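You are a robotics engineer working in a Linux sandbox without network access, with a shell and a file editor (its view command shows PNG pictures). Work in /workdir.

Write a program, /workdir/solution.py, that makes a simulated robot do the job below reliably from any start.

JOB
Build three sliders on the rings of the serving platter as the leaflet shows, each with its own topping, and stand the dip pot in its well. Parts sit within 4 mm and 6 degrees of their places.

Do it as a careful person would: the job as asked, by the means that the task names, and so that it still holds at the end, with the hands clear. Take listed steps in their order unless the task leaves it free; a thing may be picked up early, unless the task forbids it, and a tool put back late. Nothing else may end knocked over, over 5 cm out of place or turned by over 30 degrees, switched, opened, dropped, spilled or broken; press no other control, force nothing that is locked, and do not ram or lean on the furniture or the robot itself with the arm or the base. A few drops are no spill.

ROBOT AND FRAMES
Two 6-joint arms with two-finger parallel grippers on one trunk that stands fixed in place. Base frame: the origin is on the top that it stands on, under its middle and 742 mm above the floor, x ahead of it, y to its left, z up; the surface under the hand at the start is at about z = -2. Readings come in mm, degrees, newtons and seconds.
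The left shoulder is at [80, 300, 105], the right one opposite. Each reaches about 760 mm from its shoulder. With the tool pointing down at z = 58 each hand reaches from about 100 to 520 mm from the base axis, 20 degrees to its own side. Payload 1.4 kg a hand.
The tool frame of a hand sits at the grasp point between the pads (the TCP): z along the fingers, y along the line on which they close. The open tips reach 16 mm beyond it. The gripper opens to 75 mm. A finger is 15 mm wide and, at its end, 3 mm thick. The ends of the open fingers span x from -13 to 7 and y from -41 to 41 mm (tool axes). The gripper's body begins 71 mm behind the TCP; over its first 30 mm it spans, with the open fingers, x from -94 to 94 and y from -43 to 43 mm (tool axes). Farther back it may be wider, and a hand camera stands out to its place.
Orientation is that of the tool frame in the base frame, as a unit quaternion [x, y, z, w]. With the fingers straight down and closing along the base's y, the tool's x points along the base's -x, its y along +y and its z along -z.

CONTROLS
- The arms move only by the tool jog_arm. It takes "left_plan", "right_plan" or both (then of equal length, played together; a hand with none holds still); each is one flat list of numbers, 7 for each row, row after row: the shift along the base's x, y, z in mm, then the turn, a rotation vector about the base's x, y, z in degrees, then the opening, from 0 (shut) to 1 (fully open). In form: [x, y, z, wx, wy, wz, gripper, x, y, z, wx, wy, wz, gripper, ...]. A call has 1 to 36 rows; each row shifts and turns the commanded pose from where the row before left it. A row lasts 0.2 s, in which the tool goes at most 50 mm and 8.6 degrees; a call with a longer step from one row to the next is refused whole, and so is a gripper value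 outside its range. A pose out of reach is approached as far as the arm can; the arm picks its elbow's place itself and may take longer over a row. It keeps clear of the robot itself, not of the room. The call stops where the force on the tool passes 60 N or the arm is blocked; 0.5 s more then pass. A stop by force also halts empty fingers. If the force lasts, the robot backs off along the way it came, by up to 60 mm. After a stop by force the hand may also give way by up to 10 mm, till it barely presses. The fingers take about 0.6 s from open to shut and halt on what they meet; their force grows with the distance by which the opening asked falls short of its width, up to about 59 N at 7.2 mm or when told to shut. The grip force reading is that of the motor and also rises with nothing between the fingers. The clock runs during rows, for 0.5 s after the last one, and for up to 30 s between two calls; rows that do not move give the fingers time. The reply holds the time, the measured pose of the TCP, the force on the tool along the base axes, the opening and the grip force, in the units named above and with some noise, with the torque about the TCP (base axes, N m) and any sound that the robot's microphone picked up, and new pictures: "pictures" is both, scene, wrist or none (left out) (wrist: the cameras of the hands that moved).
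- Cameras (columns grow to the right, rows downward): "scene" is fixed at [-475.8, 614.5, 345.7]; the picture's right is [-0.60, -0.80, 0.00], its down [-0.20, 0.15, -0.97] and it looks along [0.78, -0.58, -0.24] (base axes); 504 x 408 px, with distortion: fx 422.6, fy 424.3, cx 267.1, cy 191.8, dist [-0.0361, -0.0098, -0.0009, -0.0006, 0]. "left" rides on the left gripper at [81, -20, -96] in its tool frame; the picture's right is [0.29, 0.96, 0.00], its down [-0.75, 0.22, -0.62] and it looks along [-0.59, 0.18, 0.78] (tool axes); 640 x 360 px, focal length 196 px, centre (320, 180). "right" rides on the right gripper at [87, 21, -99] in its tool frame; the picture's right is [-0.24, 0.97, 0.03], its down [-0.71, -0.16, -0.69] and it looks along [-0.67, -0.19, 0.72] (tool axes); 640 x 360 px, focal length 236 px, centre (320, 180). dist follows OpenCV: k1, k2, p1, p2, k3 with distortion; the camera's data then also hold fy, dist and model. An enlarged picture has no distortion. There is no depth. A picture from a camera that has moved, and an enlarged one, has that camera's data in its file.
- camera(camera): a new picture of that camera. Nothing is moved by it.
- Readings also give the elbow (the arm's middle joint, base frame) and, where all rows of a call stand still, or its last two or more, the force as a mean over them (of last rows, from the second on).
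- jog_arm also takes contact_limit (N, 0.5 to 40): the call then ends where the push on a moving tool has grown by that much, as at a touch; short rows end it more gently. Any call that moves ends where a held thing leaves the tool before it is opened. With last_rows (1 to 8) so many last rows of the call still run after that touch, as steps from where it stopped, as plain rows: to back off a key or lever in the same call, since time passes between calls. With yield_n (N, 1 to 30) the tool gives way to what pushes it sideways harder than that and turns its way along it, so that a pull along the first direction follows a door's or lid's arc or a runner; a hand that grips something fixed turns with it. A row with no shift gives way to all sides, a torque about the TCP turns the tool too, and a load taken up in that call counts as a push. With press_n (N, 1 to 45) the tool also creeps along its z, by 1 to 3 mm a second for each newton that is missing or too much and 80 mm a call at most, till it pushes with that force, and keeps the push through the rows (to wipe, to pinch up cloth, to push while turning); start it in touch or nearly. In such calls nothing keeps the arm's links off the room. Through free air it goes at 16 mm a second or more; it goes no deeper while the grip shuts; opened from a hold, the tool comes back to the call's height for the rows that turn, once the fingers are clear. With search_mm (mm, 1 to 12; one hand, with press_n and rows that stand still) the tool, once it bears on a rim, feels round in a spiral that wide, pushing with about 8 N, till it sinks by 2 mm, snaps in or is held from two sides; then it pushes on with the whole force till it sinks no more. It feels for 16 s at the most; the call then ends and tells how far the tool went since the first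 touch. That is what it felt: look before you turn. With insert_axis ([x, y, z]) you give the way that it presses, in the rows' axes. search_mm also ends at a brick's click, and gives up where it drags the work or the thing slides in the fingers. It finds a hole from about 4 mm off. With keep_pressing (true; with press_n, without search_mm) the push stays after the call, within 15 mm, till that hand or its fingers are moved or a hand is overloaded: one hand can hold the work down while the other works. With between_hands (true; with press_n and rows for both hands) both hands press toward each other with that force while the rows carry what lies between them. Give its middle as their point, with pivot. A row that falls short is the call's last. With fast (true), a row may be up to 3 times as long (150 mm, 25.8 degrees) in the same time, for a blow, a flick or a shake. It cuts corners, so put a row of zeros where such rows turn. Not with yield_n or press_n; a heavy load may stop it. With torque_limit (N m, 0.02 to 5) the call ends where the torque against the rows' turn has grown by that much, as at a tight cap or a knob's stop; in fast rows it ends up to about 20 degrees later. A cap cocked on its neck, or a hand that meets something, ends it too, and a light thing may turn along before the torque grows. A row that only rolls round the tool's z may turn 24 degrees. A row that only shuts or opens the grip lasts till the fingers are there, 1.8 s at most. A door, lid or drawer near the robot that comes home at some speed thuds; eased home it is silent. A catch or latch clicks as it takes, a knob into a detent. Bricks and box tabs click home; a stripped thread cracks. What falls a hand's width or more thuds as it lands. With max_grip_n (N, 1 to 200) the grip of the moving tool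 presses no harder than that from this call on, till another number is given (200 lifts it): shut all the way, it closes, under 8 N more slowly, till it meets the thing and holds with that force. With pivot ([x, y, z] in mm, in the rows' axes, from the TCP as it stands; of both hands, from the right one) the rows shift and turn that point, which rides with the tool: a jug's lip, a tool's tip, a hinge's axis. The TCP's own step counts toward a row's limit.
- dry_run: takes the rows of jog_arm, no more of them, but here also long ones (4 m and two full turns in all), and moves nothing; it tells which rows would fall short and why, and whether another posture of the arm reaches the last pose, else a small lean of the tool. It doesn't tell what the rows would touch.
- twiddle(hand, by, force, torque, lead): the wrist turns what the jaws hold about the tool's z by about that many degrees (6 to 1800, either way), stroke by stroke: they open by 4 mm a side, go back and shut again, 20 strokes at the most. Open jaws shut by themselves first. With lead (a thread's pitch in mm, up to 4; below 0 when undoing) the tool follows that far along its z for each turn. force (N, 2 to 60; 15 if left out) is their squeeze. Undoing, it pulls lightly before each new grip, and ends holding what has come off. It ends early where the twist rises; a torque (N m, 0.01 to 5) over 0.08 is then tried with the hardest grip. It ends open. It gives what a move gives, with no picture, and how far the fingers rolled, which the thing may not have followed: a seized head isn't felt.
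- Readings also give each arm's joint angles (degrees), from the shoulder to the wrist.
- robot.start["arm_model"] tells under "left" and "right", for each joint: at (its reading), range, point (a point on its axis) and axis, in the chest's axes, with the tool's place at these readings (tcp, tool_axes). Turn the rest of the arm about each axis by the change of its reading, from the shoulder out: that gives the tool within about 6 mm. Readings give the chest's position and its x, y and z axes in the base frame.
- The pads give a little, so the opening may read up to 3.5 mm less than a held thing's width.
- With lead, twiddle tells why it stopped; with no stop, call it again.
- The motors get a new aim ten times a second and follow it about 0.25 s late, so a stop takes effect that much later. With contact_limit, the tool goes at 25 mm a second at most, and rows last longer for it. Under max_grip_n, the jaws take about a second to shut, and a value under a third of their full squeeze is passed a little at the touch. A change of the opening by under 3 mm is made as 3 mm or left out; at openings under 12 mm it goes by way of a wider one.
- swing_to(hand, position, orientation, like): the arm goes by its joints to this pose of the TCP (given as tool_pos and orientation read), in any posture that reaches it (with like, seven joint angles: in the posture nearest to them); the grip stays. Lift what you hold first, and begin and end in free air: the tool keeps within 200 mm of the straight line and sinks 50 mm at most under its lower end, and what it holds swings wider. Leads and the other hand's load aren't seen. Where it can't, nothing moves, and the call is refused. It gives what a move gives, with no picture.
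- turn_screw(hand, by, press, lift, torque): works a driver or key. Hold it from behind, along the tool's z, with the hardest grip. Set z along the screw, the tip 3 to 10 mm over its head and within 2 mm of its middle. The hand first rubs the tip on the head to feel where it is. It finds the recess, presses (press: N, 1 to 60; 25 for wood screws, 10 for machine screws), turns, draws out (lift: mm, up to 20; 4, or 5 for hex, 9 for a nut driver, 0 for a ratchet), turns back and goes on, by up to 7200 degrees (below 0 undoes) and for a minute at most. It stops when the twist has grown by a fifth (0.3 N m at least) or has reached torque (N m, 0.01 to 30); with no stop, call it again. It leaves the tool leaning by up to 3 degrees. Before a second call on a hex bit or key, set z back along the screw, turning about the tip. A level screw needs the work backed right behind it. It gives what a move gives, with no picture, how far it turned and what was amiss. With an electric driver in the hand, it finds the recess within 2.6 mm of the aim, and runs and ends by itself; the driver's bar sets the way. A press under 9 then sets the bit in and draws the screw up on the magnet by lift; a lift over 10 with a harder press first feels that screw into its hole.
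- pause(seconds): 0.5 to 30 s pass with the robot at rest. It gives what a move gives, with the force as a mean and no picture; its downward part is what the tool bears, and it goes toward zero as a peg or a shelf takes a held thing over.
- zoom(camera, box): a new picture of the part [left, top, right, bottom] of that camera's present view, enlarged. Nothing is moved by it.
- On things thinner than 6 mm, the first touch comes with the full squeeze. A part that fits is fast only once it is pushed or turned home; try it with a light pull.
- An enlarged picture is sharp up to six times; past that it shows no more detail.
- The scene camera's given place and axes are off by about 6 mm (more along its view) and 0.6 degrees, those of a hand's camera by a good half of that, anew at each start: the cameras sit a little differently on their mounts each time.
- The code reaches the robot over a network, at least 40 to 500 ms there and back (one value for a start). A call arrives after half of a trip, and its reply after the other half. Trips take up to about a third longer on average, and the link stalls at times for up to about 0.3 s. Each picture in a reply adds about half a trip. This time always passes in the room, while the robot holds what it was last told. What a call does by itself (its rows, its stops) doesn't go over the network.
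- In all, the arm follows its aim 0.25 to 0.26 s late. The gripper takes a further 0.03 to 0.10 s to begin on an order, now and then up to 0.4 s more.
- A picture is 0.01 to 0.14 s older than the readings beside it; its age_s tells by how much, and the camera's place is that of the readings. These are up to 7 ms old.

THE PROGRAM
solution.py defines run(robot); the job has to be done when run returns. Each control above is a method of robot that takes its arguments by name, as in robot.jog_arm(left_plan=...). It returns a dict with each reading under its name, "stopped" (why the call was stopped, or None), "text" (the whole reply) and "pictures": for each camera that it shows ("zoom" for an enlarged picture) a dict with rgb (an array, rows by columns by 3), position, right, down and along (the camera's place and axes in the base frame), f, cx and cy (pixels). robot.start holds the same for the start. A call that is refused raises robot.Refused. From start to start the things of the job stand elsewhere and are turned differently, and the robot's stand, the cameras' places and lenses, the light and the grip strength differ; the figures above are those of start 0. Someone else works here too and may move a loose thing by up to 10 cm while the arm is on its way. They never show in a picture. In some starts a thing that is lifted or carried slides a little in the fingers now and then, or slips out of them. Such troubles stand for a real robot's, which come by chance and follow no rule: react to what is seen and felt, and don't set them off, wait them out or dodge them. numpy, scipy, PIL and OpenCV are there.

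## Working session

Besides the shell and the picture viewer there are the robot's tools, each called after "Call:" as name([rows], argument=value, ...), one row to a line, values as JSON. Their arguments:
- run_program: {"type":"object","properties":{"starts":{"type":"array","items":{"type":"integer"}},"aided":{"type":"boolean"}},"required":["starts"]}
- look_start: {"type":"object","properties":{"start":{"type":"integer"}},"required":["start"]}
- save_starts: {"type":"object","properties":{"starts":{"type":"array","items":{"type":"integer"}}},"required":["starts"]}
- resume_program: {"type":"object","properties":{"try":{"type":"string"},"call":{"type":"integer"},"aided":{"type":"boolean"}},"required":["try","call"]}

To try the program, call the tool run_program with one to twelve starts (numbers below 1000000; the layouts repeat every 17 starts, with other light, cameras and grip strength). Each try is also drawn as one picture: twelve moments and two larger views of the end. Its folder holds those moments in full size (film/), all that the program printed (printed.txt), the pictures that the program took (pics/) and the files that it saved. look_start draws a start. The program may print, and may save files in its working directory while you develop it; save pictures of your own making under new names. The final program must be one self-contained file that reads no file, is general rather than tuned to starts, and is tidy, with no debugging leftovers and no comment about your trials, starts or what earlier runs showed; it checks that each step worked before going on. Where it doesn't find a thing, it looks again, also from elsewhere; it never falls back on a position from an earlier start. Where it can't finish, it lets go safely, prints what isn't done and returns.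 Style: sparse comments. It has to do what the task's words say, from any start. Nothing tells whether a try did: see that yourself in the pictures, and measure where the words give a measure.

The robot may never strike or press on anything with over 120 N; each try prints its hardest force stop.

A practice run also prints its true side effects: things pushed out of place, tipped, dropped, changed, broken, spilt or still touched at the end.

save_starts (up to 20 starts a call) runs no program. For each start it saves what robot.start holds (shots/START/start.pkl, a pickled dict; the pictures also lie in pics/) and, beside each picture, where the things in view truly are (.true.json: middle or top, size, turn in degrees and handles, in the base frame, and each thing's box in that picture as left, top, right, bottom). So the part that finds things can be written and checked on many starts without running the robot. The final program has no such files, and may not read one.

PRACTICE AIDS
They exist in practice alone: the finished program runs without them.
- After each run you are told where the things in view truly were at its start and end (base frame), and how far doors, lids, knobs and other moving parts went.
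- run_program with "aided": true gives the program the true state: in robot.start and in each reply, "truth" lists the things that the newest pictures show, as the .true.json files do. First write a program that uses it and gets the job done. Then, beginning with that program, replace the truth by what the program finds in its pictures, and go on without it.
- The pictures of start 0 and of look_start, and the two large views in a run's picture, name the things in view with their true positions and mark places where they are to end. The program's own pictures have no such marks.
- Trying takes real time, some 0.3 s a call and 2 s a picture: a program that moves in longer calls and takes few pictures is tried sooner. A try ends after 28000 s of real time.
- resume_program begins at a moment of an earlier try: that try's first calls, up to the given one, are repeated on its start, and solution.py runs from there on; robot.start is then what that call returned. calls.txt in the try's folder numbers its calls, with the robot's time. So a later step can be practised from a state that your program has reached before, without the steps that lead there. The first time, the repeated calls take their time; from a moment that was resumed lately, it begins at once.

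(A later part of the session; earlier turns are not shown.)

```bash
cd /workdir && cat dev/src/c_arm.py dev/src/e_plan.py; cat dev/logger.py; cat dev/t68.py dev/ev.py
```

```text
class Arm:
    """Kinematics of one arm, its latest readings, and the errors that separate them from its real pose."""

    # Expected errors: joint zeros, joint gains, sag with reach, base shift and turn, tool shift and turn.
    SPREAD = np.r_[np.array([.7, .9, .7, 2.5, 2.5, 2.5, .15, .3, .3, .3, .5, .15, .3, .3]) * DEG,
                   9, 7, 4, np.array([.6, .9, .3]) * DEG, 1, 1, 1, np.full(3, .4 * DEG)]

    def __init__(self, name, start):
        model, chest, real = start['arm_model'][name], np.array(start['chest position']), [0, 1, 3, 4, 5, 6]
        self.name, self.side = name, 1 if name == 'left' else -1
        self.limits = ((np.array(model['range']) - np.array(model['at'])[:, None]) * DEG)[real]
        self.points = np.array(model['point'])[real] + chest
        self.axes = np.array([a / norm(a) for a in np.array(model['axis'])[real]])
        self.tcp, self.tool = model['tcp'] + chest, rot(rotvec(np.array(model['tool_axes']).T))
        self.base = self.points[0] * [1, 1, 0]
        self.wrist = self.points[5] + self.axes[5] * ((self.points[4] - self.points[5]) @ self.axes[5])
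        self.errors, self.slack = np.zeros(len(self.SPREAD)), np.zeros(6)
        self.opening, self.held, self.last_view = 75., None, None
        self.read(start)
        view = View(start['pictures'][name])
        self.stated_eye, self.eye_axes = (view.p - self.p) @ self.R, self.R.T @ view.R
        self.eye = self.stated_eye

    def read(self, reply):
        self.p = np.array(reply[self.name + '_tool_pos'], float)
        self.R = Rotation.from_quat(reply[self.name + '_orientation']).as_matrix()
        self.width = reply[self.name + '_grip_width']

    def joints(self, p, R):
        """Joint angles, counted from those at the start, and how many degrees they stay within their limits."""
        turn = R @ self.tool.T
        wrist, rest = p + turn @ (self.wrist - self.tcp) - self.base, self.wrist - self.base
        swing = np.arctan2(wrist[1], wrist[0]) - np.arctan2(rest[1], rest[0])
        back, across = rot(-swing * UP), self.axes[1]
        plane = np.cross(across, UP) - 1j * UP
        roll_axis = back @ turn @ self.axes[5]
        yaw = np.arcsin(self.axes[5] @ across) - np.arcsin(np.clip(roll_axis @ across, -1, 1))
        pitch = np.angle((roll_axis @ plane) / (self.axes[5] @ plane))
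        roll = rotvec((rot(pitch * across) @ rot(yaw * self.axes[4])).T @ back @ turn) @ self.axes[5]
        upper, fore, hand = np.diff([*self.points[1:4], self.wrist], axis=0) @ plane
        span = (back @ wrist + self.base - self.points[1]) @ plane - hand * np.exp(1j * pitch)
        cosine = (abs(span) ** 2 - abs(upper) ** 2 - abs(fore) ** 2) / (2 * abs(upper * fore))
        bend = np.arccos(np.clip(cosine, -1, 1))
        elbow = bend - np.angle(fore / upper)
        shoulder = np.angle(span / (upper + fore * np.exp(1j * elbow)))
        q = np.array([swing * self.axes[0, 2], shoulder, elbow, pitch - shoulder - elbow, yaw, roll])
        read_and_true = np.array([q, q + self.errors[:6]])
        margin = np.minimum(read_and_true - self.limits[:, 0], self.limits[:, 1] - read_and_true).min()
        return q, min(margin, bend - 22 * DEG) / DEG

    def locate(self, q, slack):
        """The hand's true pose at these joint angles, and how it depends on the errors."""
        e = self.errors
        blend = np.hstack([np.eye(6), np.diag(q), q[1] * np.eye(6)[:, 2:4]])
        R = rot(e[17:20])
        t = self.base + e[14:17] - R @ self.base
        points, axes = [], []
        for point, axis, angle in zip(self.points, self.axes, q + blend @ e[:14]):
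            points.append(R @ point + t)
            axes.append(R @ axis)
            R = R @ rot(angle * axis)
            t = points[-1] - R @ point
        p, R = R @ (self.tcp + self.tool @ e[20:23]) + t, R @ self.tool @ rot(e[23:26])
        by_joint = np.vstack([np.cross(axes, p - points).T, np.transpose(axes)])
        return p + slack[:3], rot(slack[3:]) @ R, np.hstack([by_joint @ blend, lever(p - self.base), twice(R)])

    def pose(self):
        return self.locate(self.joints(self.p, self.R)[0], self.slack)[:2]

    def reading_for(self, p, R):
        """What the arm reads when the hand truly is at this pose, and the joints' margin there."""
        read_p, read_R = p, R
        for _ in range(4):
            q, margin = self.joints(read_p, read_R)
            true_p, true_R, _ = self.locate(q, self.slack)
            read_p, read_R = read_p + p - true_p, R @ true_R.T @ read_R
        return read_p, read_R, margin

    def reading_within_reach(self, p, R):
        """The reading for this pose, with the fingers leaning outward as far as the joints need it."""
        axis = rot(self.bearing(p) * DEG * UP) @ [0, -DEG, 0]
        readings = (self.reading_for(p, rot(tilt * axis) @ R) for tilt in range(0, 25, 2))
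        return next((reading for reading in readings if reading[2] > 1), self.reading_for(p, R))[:2]

    def nudge(self, shift):
        """A row that shifts the hand and leaves the wrist joints, which have the most play, as they are."""
        J = self.locate(self.joints(self.p, self.R)[0], self.slack)[2][:, :3]
        # The stretched arm sinks as it draws in.
        reach = apart(self.p, self.base)
        shift = shift + max(reach - apart(self.p + shift, self.base), 0) * max(reach - 260, 0) / 300 * UP
        return np.r_[shift, J[3:] @ solve(J[:3], shift) / DEG]

    def bearing(self, p):
        return np.arctan2(p[1] - self.base[1], p[0] - self.base[0]) / DEG

    def station(self, outward, reach, z, tilt=0):
        bearing = self.side * outward
        return self.base + rot(bearing * DEG * UP) @ [reach, 0, z], attitude(bearing, tilt)


def attitude(yaw, tilt):
    """Fingers down, closing level, their tips leaning by tilt toward the direction yaw."""
    return rot(yaw * DEG * UP) @ rot([0, -tilt * DEG, 0]) @ DOWN


# Leans of the fingers in degrees, and what each costs.
TILTS = {0: 0, 10: 0.5, 20: 2, 28: 4, -15: 12}
STOPS = [np.array([x, 45., 0.]) for x in (-112, 116, -65, -25)]
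TIP_HEIGHT = {'dip pot': 17., 'bottom bun': 3.5, 'patty': 3., 'overturned dip pot': 4., 'overturned top bun': 14.}


def hand_points(arm, width):
    """Points on the fingers, the gripper's body, the wrist and the camera, in the tool frame."""
    points = []
    for side in (-1, 1):
        sections = finger(width, side)
        rings = np.concatenate([np.linspace(a, b, 7) for a, b in zip(sections[:4], sections[1:])])
        points.append(np.linspace(rings[:, [0, 3]], rings[:, [1, 2]], 5).reshape(-1, 3))
    points.append(list(product((-125, -90), (-40, 0, 40), (-150,))))
    points.append(arm.eye + np.array(list(product((-15, 0, 15), (-15, 0, 15), (-35, -18, 0)))) @ arm.eye_axes.T)
    return np.vstack(points)


def headroom(arm):
    """The room to keep under the hand: more under a tall part, which may slide down in the fingers."""
    return max(13, 0.7 * HEIGHT[arm.held.part.kind] + 4) if arm.held else 13


class Planner:
    """Chooses how to hold a part, and how high to travel, so that the hand touches nothing else."""

    def __init__(self, scene):
        self.scene = scene

    def opening(self, kind):
        return min(75., 2 * RADIUS[kind] * self.scene.size + 12)

    def obstacles(self, X, ignore=None):
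        """For each thing, how far the points are outside its footprint, and the height of its top."""
        scene = self.scene
        for part in scene.parts:
            if part is not ignore:
                yield apart(X, part.p) - RADIUS[part.kind] * scene.size, scene.top(part)
        if scene.platter:
            yield scene.outside(X), scene.platter.p[2]
        for middle, R, half in scene.trays():
            yield abs((abs((X - middle) @ R) - half)[..., :2].max(-1)) - 3, scene.common[0] + TRAY_RIM

    def clearance(self, X, foot, ignore):
        gaps = [np.maximum(outside, X[:, 2] - top).min() for outside, top in self.obstacles(X, ignore)
                if top > foot[2] + 2]
        # The leaflet leans back from somewhere behind the work.
        leaflet = max(440, foot[0] + 50) + 0.52 * (X[:, 2] - self.scene.common[0]) - X[:, 0]
        return min(gaps + [leaflet.min()])

    def grip_pose(self, kind, foot, axes, yaw, tilt):
        R = attitude(yaw, tilt)
        offset = -R @ [-2 + 0.07 * tilt, 0, 14]
        offset[2] = TIP_HEIGHT.get(kind, 2.5) - (finger(0, 1)[0] @ R[2]).min()
        return foot + axes @ offset, axes @ R

    def approach(self, arm, part, foot, axes, tilt, height, avoid=()):
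        """The best way for this arm to hold the part at this place: its cost and its yaw."""
        bearing, opening, options = arm.bearing(foot), self.opening(part.kind), []
        closing = [finger(opening - by, side)[0] for by in (8, 16, 24) for side in (-1, 1)]
        points = np.vstack([hand_points(arm, opening), *closing])
        posts = [np.zeros(3)] + [other.base + other.errors[14:17] for other in self.scene.arms]
        girth = np.where(points[:, 0] > 40, 54, 76)
        for turn in range(-100, 101, 10) if apart(foot, arm.base) < 620 else ():
            p, R = self.grip_pose(part.kind, foot, axes, bearing + turn, tilt)
            X = p + points @ R.T
            gap, room = self.clearance(X, foot, part), min((apart(X, post) - girth).min() for post in posts)
            if gap > -3 and room > 0:
                cost = (turn / 45) ** 2 + max(0, 8 - gap) ** 2 / 3 + max(0, 25 - room) ** 2 / 100
                cost += sum(20 * (abs(bearing + turn - yaw) < 35) for other, yaw in avoid if other is arm)
                options.append((cost, bearing + turn, p, R))
        for cost, yaw, p, R in sorted(options, key=lambda o: o[0]):
            ends = p, p + max(height - foot[2], 0) * UP
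            if all(arm.joints(e, R)[1] > -15 for e in ends) and all(arm.reading_for(e, R)[2] > 2.5 for e in ends):
                return cost, yaw
        return np.inf, None

    def direct(self, part, source, axes, target, avoid=()):
        """The best single carry."""
        height = max([self.scene.top(p) for p in self.scene.parts] + [source[2], target[2]]) + 14
        best = SimpleNamespace(cost=np.inf, part=part)
        for (tilt, cost), arm in product(TILTS.items(), self.scene.arms):
            if cost < best.cost:
                place_cost = self.approach(arm, part, target, np.eye(3), tilt, height)[0]
                if cost + place_cost < best.cost:
                    pick_cost, yaw = self.approach(arm, part, source, axes, tilt, height, avoid)
                    if cost + place_cost + pick_cost < best.cost:
                        best = SimpleNamespace(cost=cost + place_cost + pick_cost, part=part, arm=arm, tilt=tilt,
                                               yaw=yaw, stop=None)
        return best

    def route(self, part, target, avoid):
        """The next carry: to the target, or to a free place from which another grip or the other arm goes on."""
        scene, axes = self.scene, lean(part.R[:, 2])
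        best = self.direct(part, part.p, axes, target, avoid)
        for detour, stops in (6, STOPS), (14, [*RINGS, *self.vacated()]):
            for stop in filter(self.free, stops) if best.cost > detour else ():
                first = self.direct(part, part.p, axes, scene.spot(stop), avoid)
                first.cost += detour + self.direct(part, scene.spot(stop), np.eye(3), target).cost
                if first.cost < best.cost:
                    best, first.stop = first, stop
        return best

    def aside(self, part, avoid):
        """The best carry to a free place."""
        scene, best = self.scene, SimpleNamespace(cost=np.inf, part=part)
        for stop in filter(self.free, STOPS + self.vacated()):
            plan = self.direct(part, part.p, lean(part.R[:, 2]), scene.spot(stop), avoid)
            plan.cost += apart(part.p, scene.spot(stop)) / 100
            if plan.cost < best.cost:
                best, plan.stop = plan, stop
        return best

    def turn_over(self, part, avoid):
        """One hand takes up an overturned part; then the other takes it over and sets it on a free place."""
        upright, plans = Thing(OVERTURNED[part.kind], part.p, part.R, None), [SimpleNamespace(cost=np.inf, part=part)]
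        for giver, taker in self.scene.arms, self.scene.arms[::-1]:
            ways = {tilt: self.approach(giver, part, part.p, lean(part.R[:, 2]), tilt, 90, avoid) for tilt in TILTS}
            for stop in filter(self.free, STOPS + self.vacated()):
                then = SimpleNamespace(part=upright, arm=taker, tilt=0, stop=stop)
                place_cost = self.approach(taker, upright, self.scene.spot(stop), np.eye(3), 0, 90)[0] + stop[2] / 4
                plans += [SimpleNamespace(cost=TILTS[tilt] + cost + place_cost, part=part, arm=giver, tilt=tilt,
                                          yaw=yaw, stop=stop, then=then) for tilt, (cost, yaw) in ways.items()]
        return min(plans, key=lambda plan: plan.cost)

    def unwedge(self, plan, avoid):
        """This carry, or first that of a neighbour which leaves the fingers too little room."""
        scene, part, plans = self.scene, plan.part, [plan]
        for other in [other for other in scene.parts if 25 < apart(other.p, part.p) < 75 and not scene.covered(other)]:
            plans.append(self.aside(other, avoid))
            scene.parts.remove(other)
            plans[-1].cost += 12 + min(self.aside(part, avoid).cost, 60)
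            scene.parts.append(other)
        return min(plans, key=lambda plan: plan.cost)

    def vacated(self):
        """The places on the trays where parts have lain."""
        return [self.scene.local(former.p) for anchors, *_ in self.scene.rims for former in anchors]

    def free(self, point):
        return all(apart(self.scene.local(part.p), point) > 64 for part in self.scene.parts)

    def travel_height(self, arm, p, R):
        """The least height of the tool at which it can swing over to this pose."""
        points = hand_points(arm, max(arm.width, arm.opening))[::3]
        if arm.held:
            points = np.vstack([points, arm.held.p + self.scene.size * CLOUD[arm.held.part.kind][::5] @ arm.held.R.T])
        X = np.vstack([at * [1, 1, 0] + points @ axes.T for at, axes in sweep(arm, *arm.pose(), p, R, 40)])
        floor = np.full(len(X), self.scene.common[0] + TRAY_RIM)
        for outside, top in self.obstacles(X):
            floor = np.where(outside < 12, np.maximum(floor, top), floor)
        return (floor - X[:, 2]).max() + headroom(arm)


def sweep(arm, p0, R0, p1, R1, n):
    """Poses of an eased move that goes round the arm's base."""
    def polar(p, R):
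        bearing = arm.bearing(p) * DEG
        turn = np.angle((R[1, 1] - R[0, 0] - 1j * (R[0, 1] + R[1, 0])) / np.exp(1j * bearing))
        return np.array([bearing, apart(p, arm.base), p[2], bearing + turn])

    a, b = polar(p0, R0), polar(p1, R1)
    tip, poses = rotvec(rot((a[3] - b[3]) * UP) @ R1 @ R0.T), []
    for t in (1 - np.cos(np.linspace(0, np.pi, n + 1))) / 2:
        bearing, reach, z, yaw = a + t * (b - a)
        # Close to the base the camera needs room to pass.
        turning = min(t, 1 - t) * abs(b[3] - b[0] - a[3] + a[0]) / (20 * DEG)
        reach += max(0, 175 - reach) * min(1, turning)
        poses.append((arm.base + rot(bearing * UP) @ [reach, 0, z], rot((yaw - a[3]) * UP) @ rot(t * tip) @ R0))
    return poses




# ---- development logger ----
import pickle as _pk, traceback as _tb
_LOG = []
np.set_printoptions(precision=1, suppress=True, linewidth=200)
_run = run
class _Spy:
    def __init__(s, r):
        s._r = r; s.start = r.start; s.Refused = r.Refused; s._keep('start', {}, r.start)
    def _keep(s, n, kw, r):
        d = dict(r); d['pictures'] = {c: {a: b for a, b in p.items() if a != 'rgb'} for c, p in r.get('pictures', {}).items()}
        _LOG.append((n, kw, d))
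    def __getattr__(s, n):
        f = getattr(s._r, n)
        def g(**kw):
            try: r = f(**kw)
            except s.Refused as e:
                _LOG.append((n, kw, {'refused': str(e), 'pictures': {}})); raise
            s._keep(n, kw, r); return r
        return g
_SNAP = []
_update = Scene.update
def _upd(self, view, things):
    pre = (view.p, view.R, [(t.kind, t.p, t.R) for t in self.parts])
    r = _update(self, view, things); h = view.arm.held
    _SNAP.append(dict(n=len(self.views), call=len(_LOG) - 1, arm=view.arm.name, p=view.p, R=view.R, hand_p=view.hand_p, hand_R=view.hand_R, width=view.width, common=self.common.copy(), pre=pre,
        parts=[(t.kind, t.p, t.R, t.rest, t in view.seen) for t in self.parts], platter=(self.platter.p, self.platter.R), held=h and (h.part.kind, h.p, h.R, h.size)))
    return r
Scene.update = _upd
def run(robot):
    import contextlib
    with open('out.txt', 'w') as f, contextlib.redirect_stdout(f):
        try: _run(_Spy(robot))
        except Exception: print(_tb.format_exc())
    _pk.dump(_SNAP, open('snap.pkl', 'wb'))
    _pk.dump(_LOG, open('log.pkl', 'wb'))
    print([l for l in open('out.txt').read().split('\n') if l[:1] not in (' ', '')][-1][:120])
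import sys,pickle,numpy as np,os
np.set_printoptions(precision=2,suppress=True,linewidth=200)
Z={};S={};E=[]
for d in sys.argv[1:]:
    if not os.path.exists(d+'/log.pkl'):continue
    L=pickle.load(open(d+'/log.pkl','rb'));T=None
    for n,kw,r in L:
        if r['pictures'] and r.get('truth') and any(t['name'].startswith('serv') for t in r['truth']):T=r['truth']
    if not T or 'complete' not in open(d+'/out.txt').read():continue
    P=[t for t in T if t['name'].startswith('serv')][0];s=P['size'][0]/300;a=np.radians(P['yaw']);R=np.array([[np.cos(a),-np.sin(a)],[np.sin(a),np.cos(a)]])
    G=np.array([[-98,-32],[0,-32],[98,-32],[49,45]])*s;m=(0,'')
    for t in T:
        if 'centre' in t and t['name'].split()[-1] in('bun','patty','slice','pot'):
            e=np.linalg.norm((np.array(t['centre'][:2])-P['centre'][:2])@R-G,axis=1);k=t['name'][:3]
            if e.min()<8:
                z={'dip':12,'bot':8,'fri':23,'tom':35,'oni':35,'pin':35.5,'ses':54+(e.argmin()==2)}[k]+9
                Z.setdefault(k,[]).append([t['centre'][2]-P['centre'][2]-z*s,*(np.array(t['foot_top_z'])-P['foot_top_z'][1])/s,*np.array(t['size'])/s]);m=max(m,(round(float(e.min()),1),k))
    E.append(f'{d[5:8]}/{d[-3:]} {m[0]}{m[1]}')
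for k,x in Z.items():print(k,len(x),np.mean(x,0),np.std(x,0))
print(E)
import sys,pickle,numpy as np,re,glob
np.set_printoptions(precision=1,suppress=True,linewidth=200)
for d in sys.argv[1:]:
    o=open(d+'/out.txt').read();L=pickle.load(open(d+'/log.pkl','rb'))
    c=lambda w:o.count(w)
    print(d.split('/')[-1],'|',[l for l in o.split('\n') if l[:1] not in(' ','')][-1][:70],'| plans',c('PLAN'),'stock',c('stock'),'moved',c('moved'),'found',c('found '),'shift',c('shifted'),'!!',c('!!'),'notseen',c('not seen'),'t',[r['time'] for _,_,r in L if 'time' in r][-1])
    T=None
    for n,kw,r in L:
        if r['pictures'] and r.get('truth') and any(t['name'].startswith('serv') for t in r['truth']):T=r['truth']
    if not T:continue
    P=[t for t in T if t['name'].startswith('serv')][0];s=P['size'][0]/300;a=np.radians(P['yaw']);R=np.array([[np.cos(a),-np.sin(a)],[np.sin(a),np.cos(a)]])
    G=np.array([[-98,-32],[0,-32],[98,-32],[49,45]])*s;out=[[],[],[],[]]
    for t in sorted([t for t in T if 'centre' in t],key=lambda t:t['centre'][2]):
        if t['name'].split()[-1] in('bun','patty','slice','pot'):
            e=np.linalg.norm((np.array(t['centre'][:2])-P['centre'][:2])@R-G,axis=1)
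            if e.min()<30:out[e.argmin()].append(f"{t['name'][:3]} {e.min():.1f}"+(f"/{t['tilt']}°" if t['tilt'] else ''))
    print('     ',' | '.join(' '.join(x) for x in out))
```

Call:
run_program(starts=[515,516,517,518,519,520,521,522,523,524,525,530], aided=true)

```text
start 515: the program ran to its end; ended at 504 s after 445 calls; force stops 0; side effects: none; picture: runs/053_start515/film.png
truly, at the start (base frame, mm): serving platter middle [248.0, 113.0, 8.0], turned -25.0 degrees; bottom bun middle [187.0, 523.0, 11.0], turned -151.0 degrees; fried patty middle [280.0, 526.0, 10.0], turned -83.0 degrees; sesame top bun middle [409.0, 385.0, 17.0], turned -170.0 degrees; bottom bun middle [173.0, 448.0, 11.0], turned 99.0 degrees; fried patty middle [290.0, 442.0, 10.0], turned -33.0 degrees; onion slice middle [271.0, -330.0, 8.0], turned -34.0 degrees; sesame top bun middle [356.0, -166.0, 17.0], turned -49.0 degrees; bottom bun middle [190.0, 341.0, 11.0], turned -130.0 degrees; fried patty middle [300.0, 359.0, 10.0], turned 17.0 degrees; pineapple slice middle [254.0, -163.0, 9.0], turned 16.0 degrees; sesame top bun middle [396.0, -298.0, 17.0], turned -108.0 degrees; dip pot middle [384.0, -224.0, 20.0], turned -136.0 degrees; cream tray middle [352.0, -237.0, 5.0], turned -84.0 degrees; slider platter leaflet middle [572.0, 159.0, 132.0], turned -83.0 degrees; white tray middle [275.0, 441.0, 5.0], turned -83.0 degrees
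truly, at the end (base frame, mm): serving platter middle [248.0, 113.0, 8.0], turned -25.0 degrees; bottom bun middle [321.0, 47.0, 24.0], turned 90.0 degrees; fried patty middle [150.0, 125.0, 38.0], turned 174.0 degrees; tomato slice middle [150.0, 124.0, 50.0], turned -70.0 degrees; sesame top bun middle [151.0, 125.0, 68.0], turned 141.0 degrees; bottom bun middle [236.0, 84.0, 24.0], turned -30.0 degrees; fried patty middle [236.0, 85.0, 38.0], turned -120.0 degrees; onion slice middle [235.0, 84.0, 50.0], turned 61.0 degrees; sesame top bun middle [236.0, 86.0, 68.0], turned -9.0 degrees; bottom bun middle [151.0, 125.0, 24.0], turned 114.0 degrees; fried patty middle [322.0, 47.0, 38.0], turned -44.0 degrees; pineapple slice middle [321.0, 47.0, 50.0], turned 33.0 degrees; sesame top bun middle [320.0, 48.0, 69.0], turned -54.0 degrees; dip pot middle [309.0, 133.0, 28.0], turned -58.0 degrees; white tray middle [275.0, 441.0, 5.0], turned -83.0 degrees; cream tray middle [352.0, -237.0, 5.0], turned -84.0 degrees
The platter is complete.

start 516: the program ran to its end; ended at 627 s after 434 calls; force stops 0; side effects: none; picture: runs/053_start516/film.png
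truly, at the start (base frame, mm): serving platter middle [242.0, 42.0, 5.0], turned -8.0 degrees; bottom bun middle [249.0, 431.0, 8.0], turned 130.0 degrees; fried patty middle [361.0, 443.0, 7.0], turned -88.0 degrees; tomato slice middle [284.0, 350.0, 5.0], turned -59.0 degrees; sesame top bun middle [448.0, 296.0, 14.0], turned 179.0 degrees; bottom bun middle [307.0, -324.0, 8.0], turned 99.0 degrees; fried patty middle [365.0, 361.0, 7.0], turned -38.0 degrees; onion slice middle [307.0, -398.0, 5.0], turned -47.0 degrees; sesame top bun middle [410.0, -330.0, 14.0], turned -55.0 degrees; bottom bun middle [255.0, 278.0, 8.0], turned -147.0 degrees; fried patty middle [368.0, 278.0, 7.0], turned 12.0 degrees; pineapple slice middle [328.0, -235.0, 6.0], turned 3.0 degrees; sesame top bun middle [402.0, -419.0, 14.0], turned 159.0 degrees; dip pot middle [422.0, -256.0, 18.0], turned 32.0 degrees; cream tray middle [405.0, -328.0, 2.0], turned -97.0 degrees; white tray middle [350.0, 360.0, 2.0], turned -88.0 degrees
truly, at the end (base frame, mm): serving platter middle [242.0, 42.0, 5.0], turned -8.0 degrees; bottom bun middle [237.0, 13.0, 22.0], turned 48.0 degrees; fried patty middle [236.0, 12.0, 37.0], turned 159.0 degrees; tomato slice middle [139.0, 24.0, 49.0], turned -126.0 degrees; sesame top bun middle [140.0, 24.0, 68.0], turned 93.0 degrees; bottom bun middle [140.0, 26.0, 22.0], turned 169.0 degrees; fried patty middle [139.0, 25.0, 37.0], turned -91.0 degrees; onion slice middle [237.0, 12.0, 49.0], turned 33.0 degrees; sesame top bun middle [236.0, 11.0, 68.0], turned 14.0 degrees; bottom bun middle [333.0, -2.0, 22.0], turned 173.0 degrees; fried patty middle [334.0, -3.0, 37.0], turned -31.0 degrees; pineapple slice middle [332.0, -4.0,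 49.0], turned 5.0 degrees; sesame top bun middle [333.0, -3.0, 69.0], turned -85.0 degrees; dip pot middle [296.0, 80.0, 26.0], turned 84.0 degrees; white tray middle [350.0, 360.0, 2.0], turned -88.0 degrees; cream tray middle [405.0, -328.0, 2.0], turned -97.0 degrees
The platter is complete.

start 517: the program ran to its end; ended at 545 s after 425 calls; force stops 0; side effects: none; picture: runs/053_start517/film.png
truly, at the start (base frame, mm): serving platter middle [236.0, 23.0, 5.0], turned -22.0 degrees; bottom bun middle [262.0, -320.0, 8.0], turned 168.0 degrees; fried patty middle [395.0, 375.0, 7.0], turned -94.0 degrees; tomato slice middle [273.0, 376.0, 5.0], turned 6.0 degrees; sesame top bun middle [331.0, -253.0, 14.0], turned -84.0 degrees; bottom bun middle [263.0, 294.0, 8.0], turned 102.0 degrees; fried patty middle [389.0, 292.0, 7.0], turned -44.0 degrees; onion slice middle [238.0, -413.0, 5.0], turned -44.0 degrees; sesame top bun middle [473.0, 220.0, 14.0], turned -120.0 degrees; bottom bun middle [291.0, 223.0, 8.0], turned 5.0 degrees; fried patty middle [384.0, 209.0, 7.0], turned 6.0 degrees; pineapple slice middle [249.0, -247.0, 6.0], turned 6.0 degrees; sesame top bun middle [337.0, -325.0, 14.0], turned -87.0 degrees; dip pot middle [351.0, -419.0, 18.0], turned -143.0 degrees; white tray middle [375.0, 293.0, 2.0], turned -94.0 degrees; cream tray middle [332.0, -336.0, 2.0], turned -94.0 degrees
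truly, at the end (base frame, mm): serving platter middle [236.0, 23.0, 5.0], turned -22.0 degrees; bottom bun middle [137.0, 28.0, 21.0], turned -103.0 degrees; tomato slice middle [137.0, 31.0, 47.0], turned -68.0 degrees; sesame top bun middle [137.0, 30.0, 65.0], turned -58.0 degrees; fried patty middle [313.0, -42.0, 36.0], turned -96.0 degrees; sesame top bun middle [313.0, -42.0, 67.0], turned -170.0 degrees; bottom bun middle [312.0, -41.0, 21.0], turned -32.0 degrees; fried patty middle [137.0, 30.0, 36.0], turned -12.0 degrees; pineapple slice middle [314.0, -41.0, 48.0], turned 56.0 degrees; sesame top bun middle [226.0, -7.0, 66.0], turned -19.0 degrees; dip pot middle [296.0, 44.0, 25.0], turned -64.0 degrees; cream tray middle [332.0, -336.0, 2.0], turned -94.0 degrees; white tray middle [375.0, 293.0, 2.0], turned -94.0 degrees; napkin middle [381.0, 548.0, 22.0], its own corners [[420.0, 592.0, -3.0], [258.0, 571.0, 5.0], [409.0, 477.0, 32.0], [500.0, 497.0, -1.0]], 21% lying open; teal tray middle [186.0, -293.0, -205.0], turned 87.0 degrees; grey tray middle [214.0, 254.0, -208.0], turned 87.0 degrees
The platter is complete.

start 518: the program ran to its end; ended at 735 s after 479 calls; force stops 0; side effects: none; picture: runs/053_start518/film.png
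truly, at the start (base frame, mm): serving platter middle [332.0, 128.0, 7.0], turned 16.0 degrees; bottom bun middle [326.0, 503.0, 9.0], turned 175.0 degrees; fried patty middle [419.0, 497.0, 8.0], turned -95.0 degrees; tomato slice middle [288.0, 345.0, 6.0], turned -7.0 degrees; sesame top bun middle [362.0, -221.0, 15.0], turned 97.0 degrees; bottom bun middle [324.0, 415.0, 9.0], turned 157.0 degrees; fried patty middle [411.0, 413.0, 8.0], turned -45.0 degrees; onion slice middle [238.0, -287.0, 6.0], turned -45.0 degrees; sesame top bun middle [494.0, 366.0, 15.0], turned 114.0 degrees; fried patty middle [403.0, 330.0, 8.0], turned 5.0 degrees; pineapple slice middle [254.0, -121.0, 7.0], turned 5.0 degrees; sesame top bun middle [352.0, -307.0, 15.0], turned 75.0 degrees; dip pot middle [359.0, -150.0, 20.0], turned -59.0 degrees; white tray middle [396.0, 415.0, 3.0], turned -96.0 degrees; cream tray middle [335.0, -212.0, 3.0], turned -95.0 degrees; slider platter leaflet middle [625.0, 76.0, 130.0], turned -96.0 degrees
truly, at the end (base frame, mm): serving platter middle [332.0, 128.0, 7.0], turned 16.0 degrees; bottom bun middle [341.0, 99.0, 24.0], turned 98.0 degrees; fried patty middle [436.0, 124.0, 39.0], turned -121.0 degrees; tomato slice middle [245.0, 70.0, 51.0], turned -79.0 degrees; sesame top bun middle [245.0, 69.0, 70.0], turned 127.0 degrees; bottom bun middle [438.0, 124.0, 24.0], turned 120.0 degrees; fried patty middle [341.0, 98.0, 39.0], turned -81.0 degrees; onion slice middle [340.0, 98.0, 51.0], turned 30.0 degrees; sesame top bun middle [340.0, 97.0, 70.0], turned 77.0 degrees; bottom bun middle [245.0, 70.0, 24.0], turned 98.0 degrees; fried patty middle [245.0, 70.0, 39.0], turned -44.0 degrees; pineapple slice middle [437.0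, 124.0, 52.0], turned 46.0 degrees; sesame top bun middle [436.0, 125.0, 71.0], turned 149.0 degrees; dip pot middle [367.0, 186.0, 28.0], turned 18.0 degrees; white tray middle [396.0, 415.0, 3.0], turned -96.0 degrees; cream tray middle [335.0, -212.0, 3.0], turned -95.0 degrees
The platter is complete.

start 519: the program ran to its end; ended at 601 s after 457 calls; force stops 0; side effects: none; picture: runs/053_start519/film.png
truly, at the start (base frame, mm): serving platter middle [312.0, -80.0, 1.0], turned -157.0 degrees; bottom bun middle [297.0, -393.0, 4.0], turned 36.0 degrees; fried patty middle [358.0, 329.0, 3.0], turned -87.0 degrees; tomato slice middle [241.0, 327.0, 1.0], turned 137.0 degrees; sesame top bun middle [384.0, -320.0, 10.0], turned -126.0 degrees; bottom bun middle [252.0, 244.0, 4.0], turned -12.0 degrees; fried patty middle [363.0, 247.0, 3.0], turned -37.0 degrees; onion slice middle [295.0, -475.0, 1.0], turned -41.0 degrees; sesame top bun middle [458.0, 211.0, 10.0], turned 150.0 degrees; bottom bun middle [271.0, 170.0, 4.0], turned -32.0 degrees; fried patty middle [368.0, 165.0, 3.0], turned 13.0 degrees; pineapple slice middle [298.0, -311.0, 1.0], turned 9.0 degrees; sesame top bun middle [399.0, -462.0, 10.0], turned 16.0 degrees; dip pot middle [410.0, -392.0, 14.0], turned 3.0 degrees; white tray middle [348.0, 246.0, -2.0], turned -87.0 degrees; cream tray middle [385.0, -395.0, -2.0], turned -91.0 degrees
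truly, at the end (base frame, mm): serving platter middle [312.0, -80.0, 1.0], turned -157.0 degrees; bottom bun middle [299.0, -49.0, 18.0], turned 105.0 degrees; fried patty middle [300.0, -50.0, 33.0], turned -128.0 degrees; tomato slice middle [388.0, -13.0, 45.0], turned 43.0 degrees; sesame top bun middle [209.0, -88.0, 65.0], turned -66.0 degrees; bottom bun middle [387.0, -11.0, 18.0], turned -50.0 degrees; fried patty middle [209.0, -87.0, 33.0], turned -96.0 degrees; sesame top bun middle [299.0, -49.0, 64.0], turned 100.0 degrees; bottom bun middle [209.0, -88.0, 18.0], turned -64.0 degrees; fried patty middle [389.0, -12.0, 33.0], turned 4.0 degrees; pineapple slice middle [209.0, -87.0, 45.0], turned 69.0 degrees; sesame top bun middle [389.0, -12.0, 64.0], turned 63.0 degrees; dip pot middle [285.0, -140.0, 22.0], turned 95.0 degrees; napkin middle [331.0, 508.0, 17.0], its own corners [[365.0, 556.0, -7.0], [207.0, 517.0, 0.0], [367.0, 440.0, 28.0], [455.0, 471.0, -6.0]], 21% lying open; cream tray middle [385.0, -395.0, -2.0], turned -91.0 degrees; white tray middle [348.0, 246.0, -2.0], turned -87.0 degrees
The platter is complete.

start 520: the program ran to its end; ended at 486 s after 421 calls; force stops 0; side effects: none; picture: runs/053_start520/film.png
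truly, at the start (base frame, mm): serving platter middle [286.0, -49.0, 2.0], turned -19.0 degrees; bottom bun middle [281.0, 330.0, 5.0], turned -122.0 degrees; fried patty middle [366.0, 334.0, 4.0], turned -92.0 degrees; tomato slice middle [237.0, -369.0, 2.0], turned 149.0 degrees; sesame top bun middle [432.0, 209.0, 11.0], turned 111.0 degrees; bottom bun middle [270.0, 258.0, 5.0], turned 98.0 degrees; fried patty middle [362.0, 252.0, 4.0], turned -42.0 degrees; onion slice middle [229.0, -455.0, 2.0], turned -42.0 degrees; sesame top bun middle [353.0, -370.0, 11.0], turned -89.0 degrees; bottom bun middle [261.0, 179.0, 5.0], turned -81.0 degrees; fried patty middle [359.0, 170.0, 4.0], turned 8.0 degrees; pineapple slice middle [236.0, -291.0, 2.0], turned 8.0 degrees; sesame top bun middle [333.0, -475.0, 11.0], turned 55.0 degrees; dip pot middle [339.0, -296.0, 16.0], turned -48.0 degrees; white tray middle [348.0, 252.0, -2.0], turned -92.0 degrees; cream tray middle [320.0, -377.0, -2.0], turned -92.0 degrees
truly, at the end (base frame, mm): serving platter middle [286.0, -49.0, 2.0], turned -19.0 degrees; bottom bun middle [275.0, -81.0, 20.0], turned 149.0 degrees; fried patty middle [175.0, -49.0, 36.0], turned -161.0 degrees; sesame top bun middle [274.0, -81.0, 69.0], turned 54.0 degrees; bottom bun middle [176.0, -48.0, 20.0], turned 38.0 degrees; fried patty middle [375.0, -116.0, 36.0], turned -87.0 degrees; sesame top bun middle [176.0, -48.0, 69.0], turned -9.0 degrees; bottom bun middle [374.0, -116.0, 20.0], turned -118.0 degrees; fried patty middle [274.0, -83.0, 36.0], turned -50.0 degrees; pineapple slice middle [375.0, -116.0, 49.0], turned 76.0 degrees; sesame top bun middle [374.0, -116.0, 70.0], turned 168.0 degrees; dip pot middle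 [350.0, -21.0, 24.0], turned -45.0 degrees; cream tray middle [320.0, -377.0, -2.0], turned -92.0 degrees; napkin middle [351.0, 513.0, 18.0], its own corners [[390.0, 557.0, -7.0], [228.0, 536.0, 1.0], [379.0, 442.0, 28.0], [471.0, 463.0, -5.0]], 21% lying open; white tray middle [348.0, 252.0, -2.0], turned -92.0 degrees
The platter is complete.

start 521: the program ran to its end; ended at 458 s after 414 calls; force stops 0; side effects: none; picture: runs/053_start521/film.png
truly, at the start (base frame, mm): serving platter middle [216.0, 120.0, 7.0], turned -170.0 degrees; bottom bun middle [250.0, 505.0, 10.0], turned -71.0 degrees; fried patty middle [332.0, 509.0, 9.0], turned -89.0 degrees; tomato slice middle [250.0, -224.0, 7.0], turned 125.0 degrees; sesame top bun middle [375.0, -132.0, 15.0], turned -150.0 degrees; bottom bun middle [257.0, 419.0, 10.0], turned -149.0 degrees; fried patty middle [333.0, 428.0, 9.0], turned -39.0 degrees; onion slice middle [282.0, -296.0, 7.0], turned -34.0 degrees; sesame top bun middle [389.0, -201.0, 15.0], turned 6.0 degrees; bottom bun middle [231.0, 357.0, 10.0], turned -92.0 degrees; fried patty middle [334.0, 346.0, 9.0], turned 11.0 degrees; pineapple slice middle [265.0, -134.0, 7.0], turned 16.0 degrees; sesame top bun middle [371.0, -295.0, 15.0], turned -40.0 degrees; dip pot middle [448.0, 367.0, 19.0], turned -150.0 degrees; cream tray middle [361.0, -206.0, 4.0], turned -84.0 degrees; white tray middle [319.0, 427.0, 4.0], turned -89.0 degrees
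truly, at the end (base frame, mm): serving platter middle [216.0, 120.0, 7.0], turned -170.0 degrees; fried patty middle [301.0, 167.0, 36.0], turned -165.0 degrees; tomato slice middle [300.0, 168.0, 48.0], turned -170.0 degrees; sesame top bun middle [120.0, 135.0, 66.0], turned -177.0 degrees; bottom bun middle [121.0, 132.0, 23.0], turned 123.0 degrees; fried patty middle [211.0, 151.0, 37.0], turned -108.0 degrees; sesame top bun middle [210.0, 149.0, 66.0], turned 60.0 degrees; bottom bun middle [302.0, 165.0, 23.0], turned -150.0 degrees; fried patty middle [121.0, 133.0, 36.0], turned -57.0 degrees; pineapple slice middle [121.0, 135.0, 48.0], turned 59.0 degrees; sesame top bun middle [299.0, 166.0, 65.0], turned 72.0 degrees; dip pot middle [180.0, 70.0, 26.0], turned 138.0 degrees; white tray middle [319.0, 427.0, 4.0], turned -89.0 degrees; cream tray middle [361.0, -206.0, 4.0], turned -84.0 degrees; napkin middle [309.0, 694.0, 24.0], its own corners [[343.0, 742.0, -1.0], [184.0, 704.0, 7.0], [344.0, 626.0, 34.0], [432.0, 656.0, 1.0]], 21% lying open
The platter is complete.

start 522: the program ran to its end; ended at 536 s after 471 calls; force stops 0; side effects: sb tomato broken; picture: runs/053_start522/film.png
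truly, at the start (base frame, mm): serving platter middle [219.0, 63.0, -1.0], turned -179.0 degrees; bottom bun middle [182.0, 366.0, 2.0], turned 171.0 degrees; fried patty middle [295.0, 389.0, 1.0], turned -83.0 degrees; tomato slice middle [266.0, -328.0, -1.0], turned 49.0 degrees; sesame top bun middle [369.0, -219.0, 8.0], turned -72.0 degrees; bottom bun middle [218.0, 307.0, 2.0], turned 128.0 degrees; fried patty middle [306.0, 311.0, 1.0], turned -33.0 degrees; onion slice middle [262.0, -392.0, -1.0], turned -40.0 degrees; sesame top bun middle [366.0, -377.0, 8.0], turned 14.0 degrees; bottom bun middle [190.0, 217.0, 2.0], turned -114.0 degrees; fried patty middle [316.0, 232.0, 1.0], turned 17.0 degrees; pineapple slice middle [261.0, -233.0, -1.0], turned 10.0 degrees; sesame top bun middle [395.0, 280.0, 8.0], turned -72.0 degrees; dip pot middle [375.0, -311.0, 12.0], turned -174.0 degrees; cream tray middle [347.0, -312.0, -4.0], turned -90.0 degrees; white tray middle [292.0, 309.0, -4.0], turned -83.0 degrees
truly, at the end (base frame, mm): serving platter middle [219.0, 63.0, -1.0], turned -179.0 degrees; bottom bun middle [315.0, 95.0, 16.0], turned 66.0 degrees; fried patty middle [315.0, 94.0, 31.0], turned 180.0 degrees; tomato slice middle [315.0, 97.0, 43.0], turned 164.0 degrees; sesame top bun middle [315.0, 96.0, 62.0], turned -87.0 degrees; bottom bun middle [120.0, 92.0, 16.0], turned 52.0 degrees; fried patty middle [120.0, 91.0, 31.0], turned -87.0 degrees; onion slice middle [217.0, 93.0, 43.0], turned 74.0 degrees; sesame top bun middle [121.0, 93.0, 63.0], turned 128.0 degrees; bottom bun middle [218.0, 94.0, 16.0], turned 155.0 degrees; fried patty middle [218.0, 93.0, 31.0], turned 11.0 degrees; pineapple slice middle [121.0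, 92.0, 43.0], turned 64.0 degrees; sesame top bun middle [217.0, 94.0, 62.0], turned -121.0 degrees; dip pot middle [171.0, 17.0, 20.0], turned -142.0 degrees; white tray middle [292.0, 309.0, -4.0], turned -83.0 degrees; cream tray middle [347.0, -312.0, -4.0], turned -90.0 degrees
The platter is complete.

start 523: the program ran to its end; ended at 696 s after 623 calls; force stops 0; side effects: none; picture: runs/053_start523/film.png
truly, at the start (base frame, mm): serving platter middle [274.0, 179.0, 0.0], turned 171.0 degrees; bottom bun middle [255.0, -236.0, 3.0], turned -117.0 degrees; fried patty middle [442.0, 510.0, 2.0], turned -97.0 degrees; tomato slice middle [337.0, 532.0, 0.0], turned -7.0 degrees; sesame top bun middle [361.0, -152.0, 9.0], turned -139.0 degrees; bottom bun middle [322.0, 453.0, 3.0], turned 153.0 degrees; fried patty middle [433.0, 430.0, 2.0], turned -47.0 degrees; onion slice middle [244.0, -306.0, 0.0], turned -48.0 degrees; sesame top bun middle [376.0, -232.0, 9.0], turned 114.0 degrees; bottom bun middle [332.0, 355.0, 3.0], turned 67.0 degrees; fried patty middle [423.0, 350.0, 2.0], turned 3.0 degrees; pineapple slice middle [266.0, -147.0, 0.0], turned 2.0 degrees; sesame top bun middle [503.0, 346.0, 9.0], turned 105.0 degrees; dip pot middle [355.0, -303.0, 13.0], turned 34.0 degrees; cream tray middle [341.0, -238.0, -3.0], turned -98.0 degrees; white tray middle [419.0, 432.0, -3.0], turned -97.0 degrees
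truly, at the end (base frame, mm): serving platter middle [274.0, 179.0, 0.0], turned 171.0 degrees; bottom bun middle [277.0, 209.0, 17.0], turned -109.0 degrees; fried patty middle [376.0, 194.0, 31.0], turned 177.0 degrees; sesame top bun middle [280.0, 210.0, 62.0], turned -97.0 degrees; bottom bun middle [184.0, 225.0, 17.0], turned 124.0 degrees; fried patty middle [279.0, 210.0, 32.0], turned -68.0 degrees; onion slice middle [279.0, 210.0, 44.0], turned 50.0 degrees; sesame top bun middle [375.0, 193.0, 62.0], turned -157.0 degrees; bottom bun middle [376.0, 195.0, 17.0], turned 38.0 degrees; fried patty middle [184.0, 225.0, 31.0], turned -4.0 degrees; pineapple slice middle [185.0, 225.0, 44.0], turned 67.0 degrees; sesame top bun middle [185.0, 224.0, 63.0], turned 26.0 degrees; dip pot middle [219.0, 143.0, 21.0], turned 116.0 degrees; white tray middle [419.0, 432.0, -3.0], turned -97.0 degrees; cream tray middle [339.0, -232.0, -3.0], turned -99.0 degrees; napkin middle [448.0, 680.0, 17.0], its own corners [[490.0, 722.0, -8.0], [327.0, 710.0, -1.0], [471.0, 608.0, 27.0], [564.0, 623.0, -7.0]], 21% lying open
The platter is complete.

start 524: the program ran to its end; ended at 562 s after 520 calls; force stops 0; side effects: none; picture: runs/053_start524/film.png
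truly, at the start (base frame, mm): serving platter middle [344.0, 14.0, 3.0], turned -171.0 degrees; bottom bun middle [297.0, 397.0, 5.0], turned 73.0 degrees; fried patty middle [406.0, 374.0, 4.0], turned -97.0 degrees; tomato slice middle [283.0, -370.0, 2.0], turned 17.0 degrees; sesame top bun middle [388.0, -308.0, 12.0], turned 75.0 degrees; bottom bun middle [300.0, 312.0, 5.0], turned 49.0 degrees; fried patty middle [397.0, 295.0, 4.0], turned -47.0 degrees; onion slice middle [263.0, -457.0, 2.0], turned -46.0 degrees; sesame top bun middle [385.0, -391.0, 12.0], turned -54.0 degrees; bottom bun middle [286.0, 236.0, 5.0], turned -118.0 degrees; fried patty middle [387.0, 215.0, 4.0], turned 3.0 degrees; pineapple slice middle [279.0, -298.0, 3.0], turned 4.0 degrees; sesame top bun middle [379.0, -469.0, 12.0], turned 109.0 degrees; dip pot middle [471.0, 210.0, 16.0], turned 148.0 degrees; white tray middle [382.0, 297.0, -1.0], turned -97.0 degrees; cream tray middle [356.0, -386.0, -1.0], turned -96.0 degrees
truly, at the end (base frame, mm): serving platter middle [344.0, 14.0, 3.0], turned -171.0 degrees; bottom bun middle [339.0, 46.0, 20.0], turned -32.0 degrees; fried patty middle [439.0, 62.0, 36.0], turned -151.0 degrees; tomato slice middle [440.0, 63.0, 48.0], turned 140.0 degrees; sesame top bun middle [338.0, 46.0, 68.0], turned -171.0 degrees; bottom bun middle [440.0, 62.0, 20.0], turned -22.0 degrees; fried patty middle [237.0, 30.0, 36.0], turned -106.0 degrees; onion slice middle [337.0, 45.0, 49.0], turned 45.0 degrees; sesame top bun middle [238.0, 30.0, 69.0], turned 47.0 degrees; bottom bun middle [238.0, 30.0, 20.0], turned -159.0 degrees; fried patty middle [340.0, 46.0, 36.0], turned 16.0 degrees; pineapple slice middle [238.0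, 31.0, 49.0], turned 133.0 degrees; sesame top bun middle [439.0, 62.0, 68.0], turned -148.0 degrees; dip pot middle [302.0, -41.0, 25.0], turned 106.0 degrees; cream tray middle [356.0, -386.0, -1.0], turned -96.0 degrees; white tray middle [382.0, 297.0, -1.0], turned -97.0 degrees
The platter is complete.

start 525: the program ran to its end; ended at 645 s after 557 calls; force stops 0; side effects: none; picture: runs/053_start525/film.png
truly, at the start (base frame, mm): serving platter middle [285.0, 145.0, 4.0], turned -168.0 degrees; bottom bun middle [240.0, 404.0, 7.0], turned 93.0 degrees; fried patty middle [323.0, 500.0, 6.0], turned -83.0 degrees; tomato slice middle [224.0, 471.0, 4.0], turned -102.0 degrees; sesame top bun middle [418.0, -119.0, 13.0], turned -75.0 degrees; bottom bun middle [304.0, -212.0, 7.0], turned 43.0 degrees; fried patty middle [333.0, 417.0, 6.0], turned -33.0 degrees; onion slice middle [318.0, -304.0, 4.0], turned -33.0 degrees; sesame top bun middle [420.0, -215.0, 13.0], turned -168.0 degrees; bottom bun middle [253.0, 324.0, 7.0], turned 45.0 degrees; fried patty middle [344.0, 334.0, 6.0], turned 17.0 degrees; pineapple slice middle [297.0, -138.0, 4.0], turned 17.0 degrees; sesame top bun middle [422.0, -302.0, 13.0], turned 153.0 degrees; dip pot middle [450.0, 372.0, 17.0], turned 162.0 degrees; cream tray middle [397.0, -210.0, 1.0], turned -83.0 degrees; white tray middle [318.0, 415.0, 1.0], turned -83.0 degrees
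truly, at the end (base frame, mm): serving platter middle [285.0, 145.0, 4.0], turned -168.0 degrees; tomato slice middle [375.0, 196.0, 48.0], turned -170.0 degrees; sesame top bun middle [279.0, 177.0, 67.0], turned -67.0 degrees; sesame top bun middle [181.0, 156.0, 68.0], turned -106.0 degrees; bottom bun middle [377.0, 196.0, 21.0], turned 41.0 degrees; fried patty middle [376.0, 196.0, 36.0], turned -18.0 degrees; sesame top bun middle [375.0, 196.0, 67.0], turned -89.0 degrees; dip pot middle [246.0, 89.0, 25.0], turned 104.0 degrees; white tray middle [318.0, 415.0, 1.0], turned -83.0 degrees; napkin middle [292.0, 671.0, 20.0], its own corners [[324.0, 721.0, -5.0], [167.0, 674.0, 3.0], [331.0, 606.0, 31.0], [418.0, 641.0, -3.0]], 21% lying open; cream tray middle [397.0, -210.0, 1.0], turned -83.0 degrees
The platter is complete.

start 530: the program ran to its end; ended at 555 s after 483 calls; force stops 0; side effects: none; picture: runs/053_start530/film.png
truly, at the start (base frame, mm): serving platter middle [344.0, -207.0, 9.0], turned 95.0 degrees; bottom bun middle [262.0, -552.0, 12.0], turned 62.0 degrees; fried patty middle [375.0, 190.0, 11.0], turned -90.0 degrees; tomato slice middle [279.0, 175.0, 8.0], turned -55.0 degrees; sesame top bun middle [349.0, -613.0, 18.0], turned -92.0 degrees; bottom bun middle [265.0, 96.0, 12.0], turned 63.0 degrees; fried patty middle [376.0, 108.0, 11.0], turned -40.0 degrees; onion slice middle [263.0, -622.0, 8.0], turned -38.0 degrees; sesame top bun middle [371.0, -542.0, 18.0], turned 102.0 degrees; bottom bun middle [300.0, 19.0, 12.0], turned -160.0 degrees; fried patty middle [376.0, 26.0, 11.0], turned 10.0 degrees; pineapple slice middle [258.0, -459.0, 9.0], turned 12.0 degrees; sesame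 top bun middle [463.0, 64.0, 18.0], turned 68.0 degrees; dip pot middle [373.0, -454.0, 22.0], turned 25.0 degrees; napkin middle [351.0, 369.0, 25.0], its own corners [[388.0, 415.0, 0.0], [227.0, 385.0, 8.0], [383.0, 299.0, 35.0], [473.0, 325.0, 2.0]], 21% lying open; cream tray middle [348.0, -538.0, 5.0], turned -88.0 degrees
truly, at the end (base frame, mm): serving platter middle [344.0, -207.0, 9.0], turned 95.0 degrees; bottom bun middle [385.0, -305.0, 26.0], turned 111.0 degrees; fried patty middle [368.0, -104.0, 41.0], turned -123.0 degrees; tomato slice middle [384.0, -304.0, 54.0], turned -79.0 degrees; sesame top bun middle [367.0, -105.0, 74.0], turned -4.0 degrees; bottom bun middle [368.0, -104.0, 26.0], turned 33.0 degrees; fried patty middle [377.0, -206.0, 41.0], turned -75.0 degrees; onion slice middle [377.0, -205.0, 54.0], turned 45.0 degrees; sesame top bun middle [376.0, -204.0, 73.0], turned 176.0 degrees; bottom bun middle [375.0, -206.0, 26.0], turned 164.0 degrees; fried patty middle [384.0, -306.0, 41.0], turned -55.0 degrees; pineapple slice middle [367.0, -105.0, 54.0], turned 81.0 degrees; sesame top bun middle [384.0, -305.0, 73.0], turned -63.0 degrees; dip pot middle [294.0, -161.0, 30.0], turned 68.0 degrees; napkin middle [351.0, 369.0, 25.0], its own corners [[388.0, 415.0, 0.0], [227.0, 385.0, 8.0], [383.0, 299.0, 35.0], [473.0, 325.0, 2.0]], 21% lying open; cream tray middle [348.0, -538.0, 5.0], turned -88.0 degrees
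The platter is complete.
```

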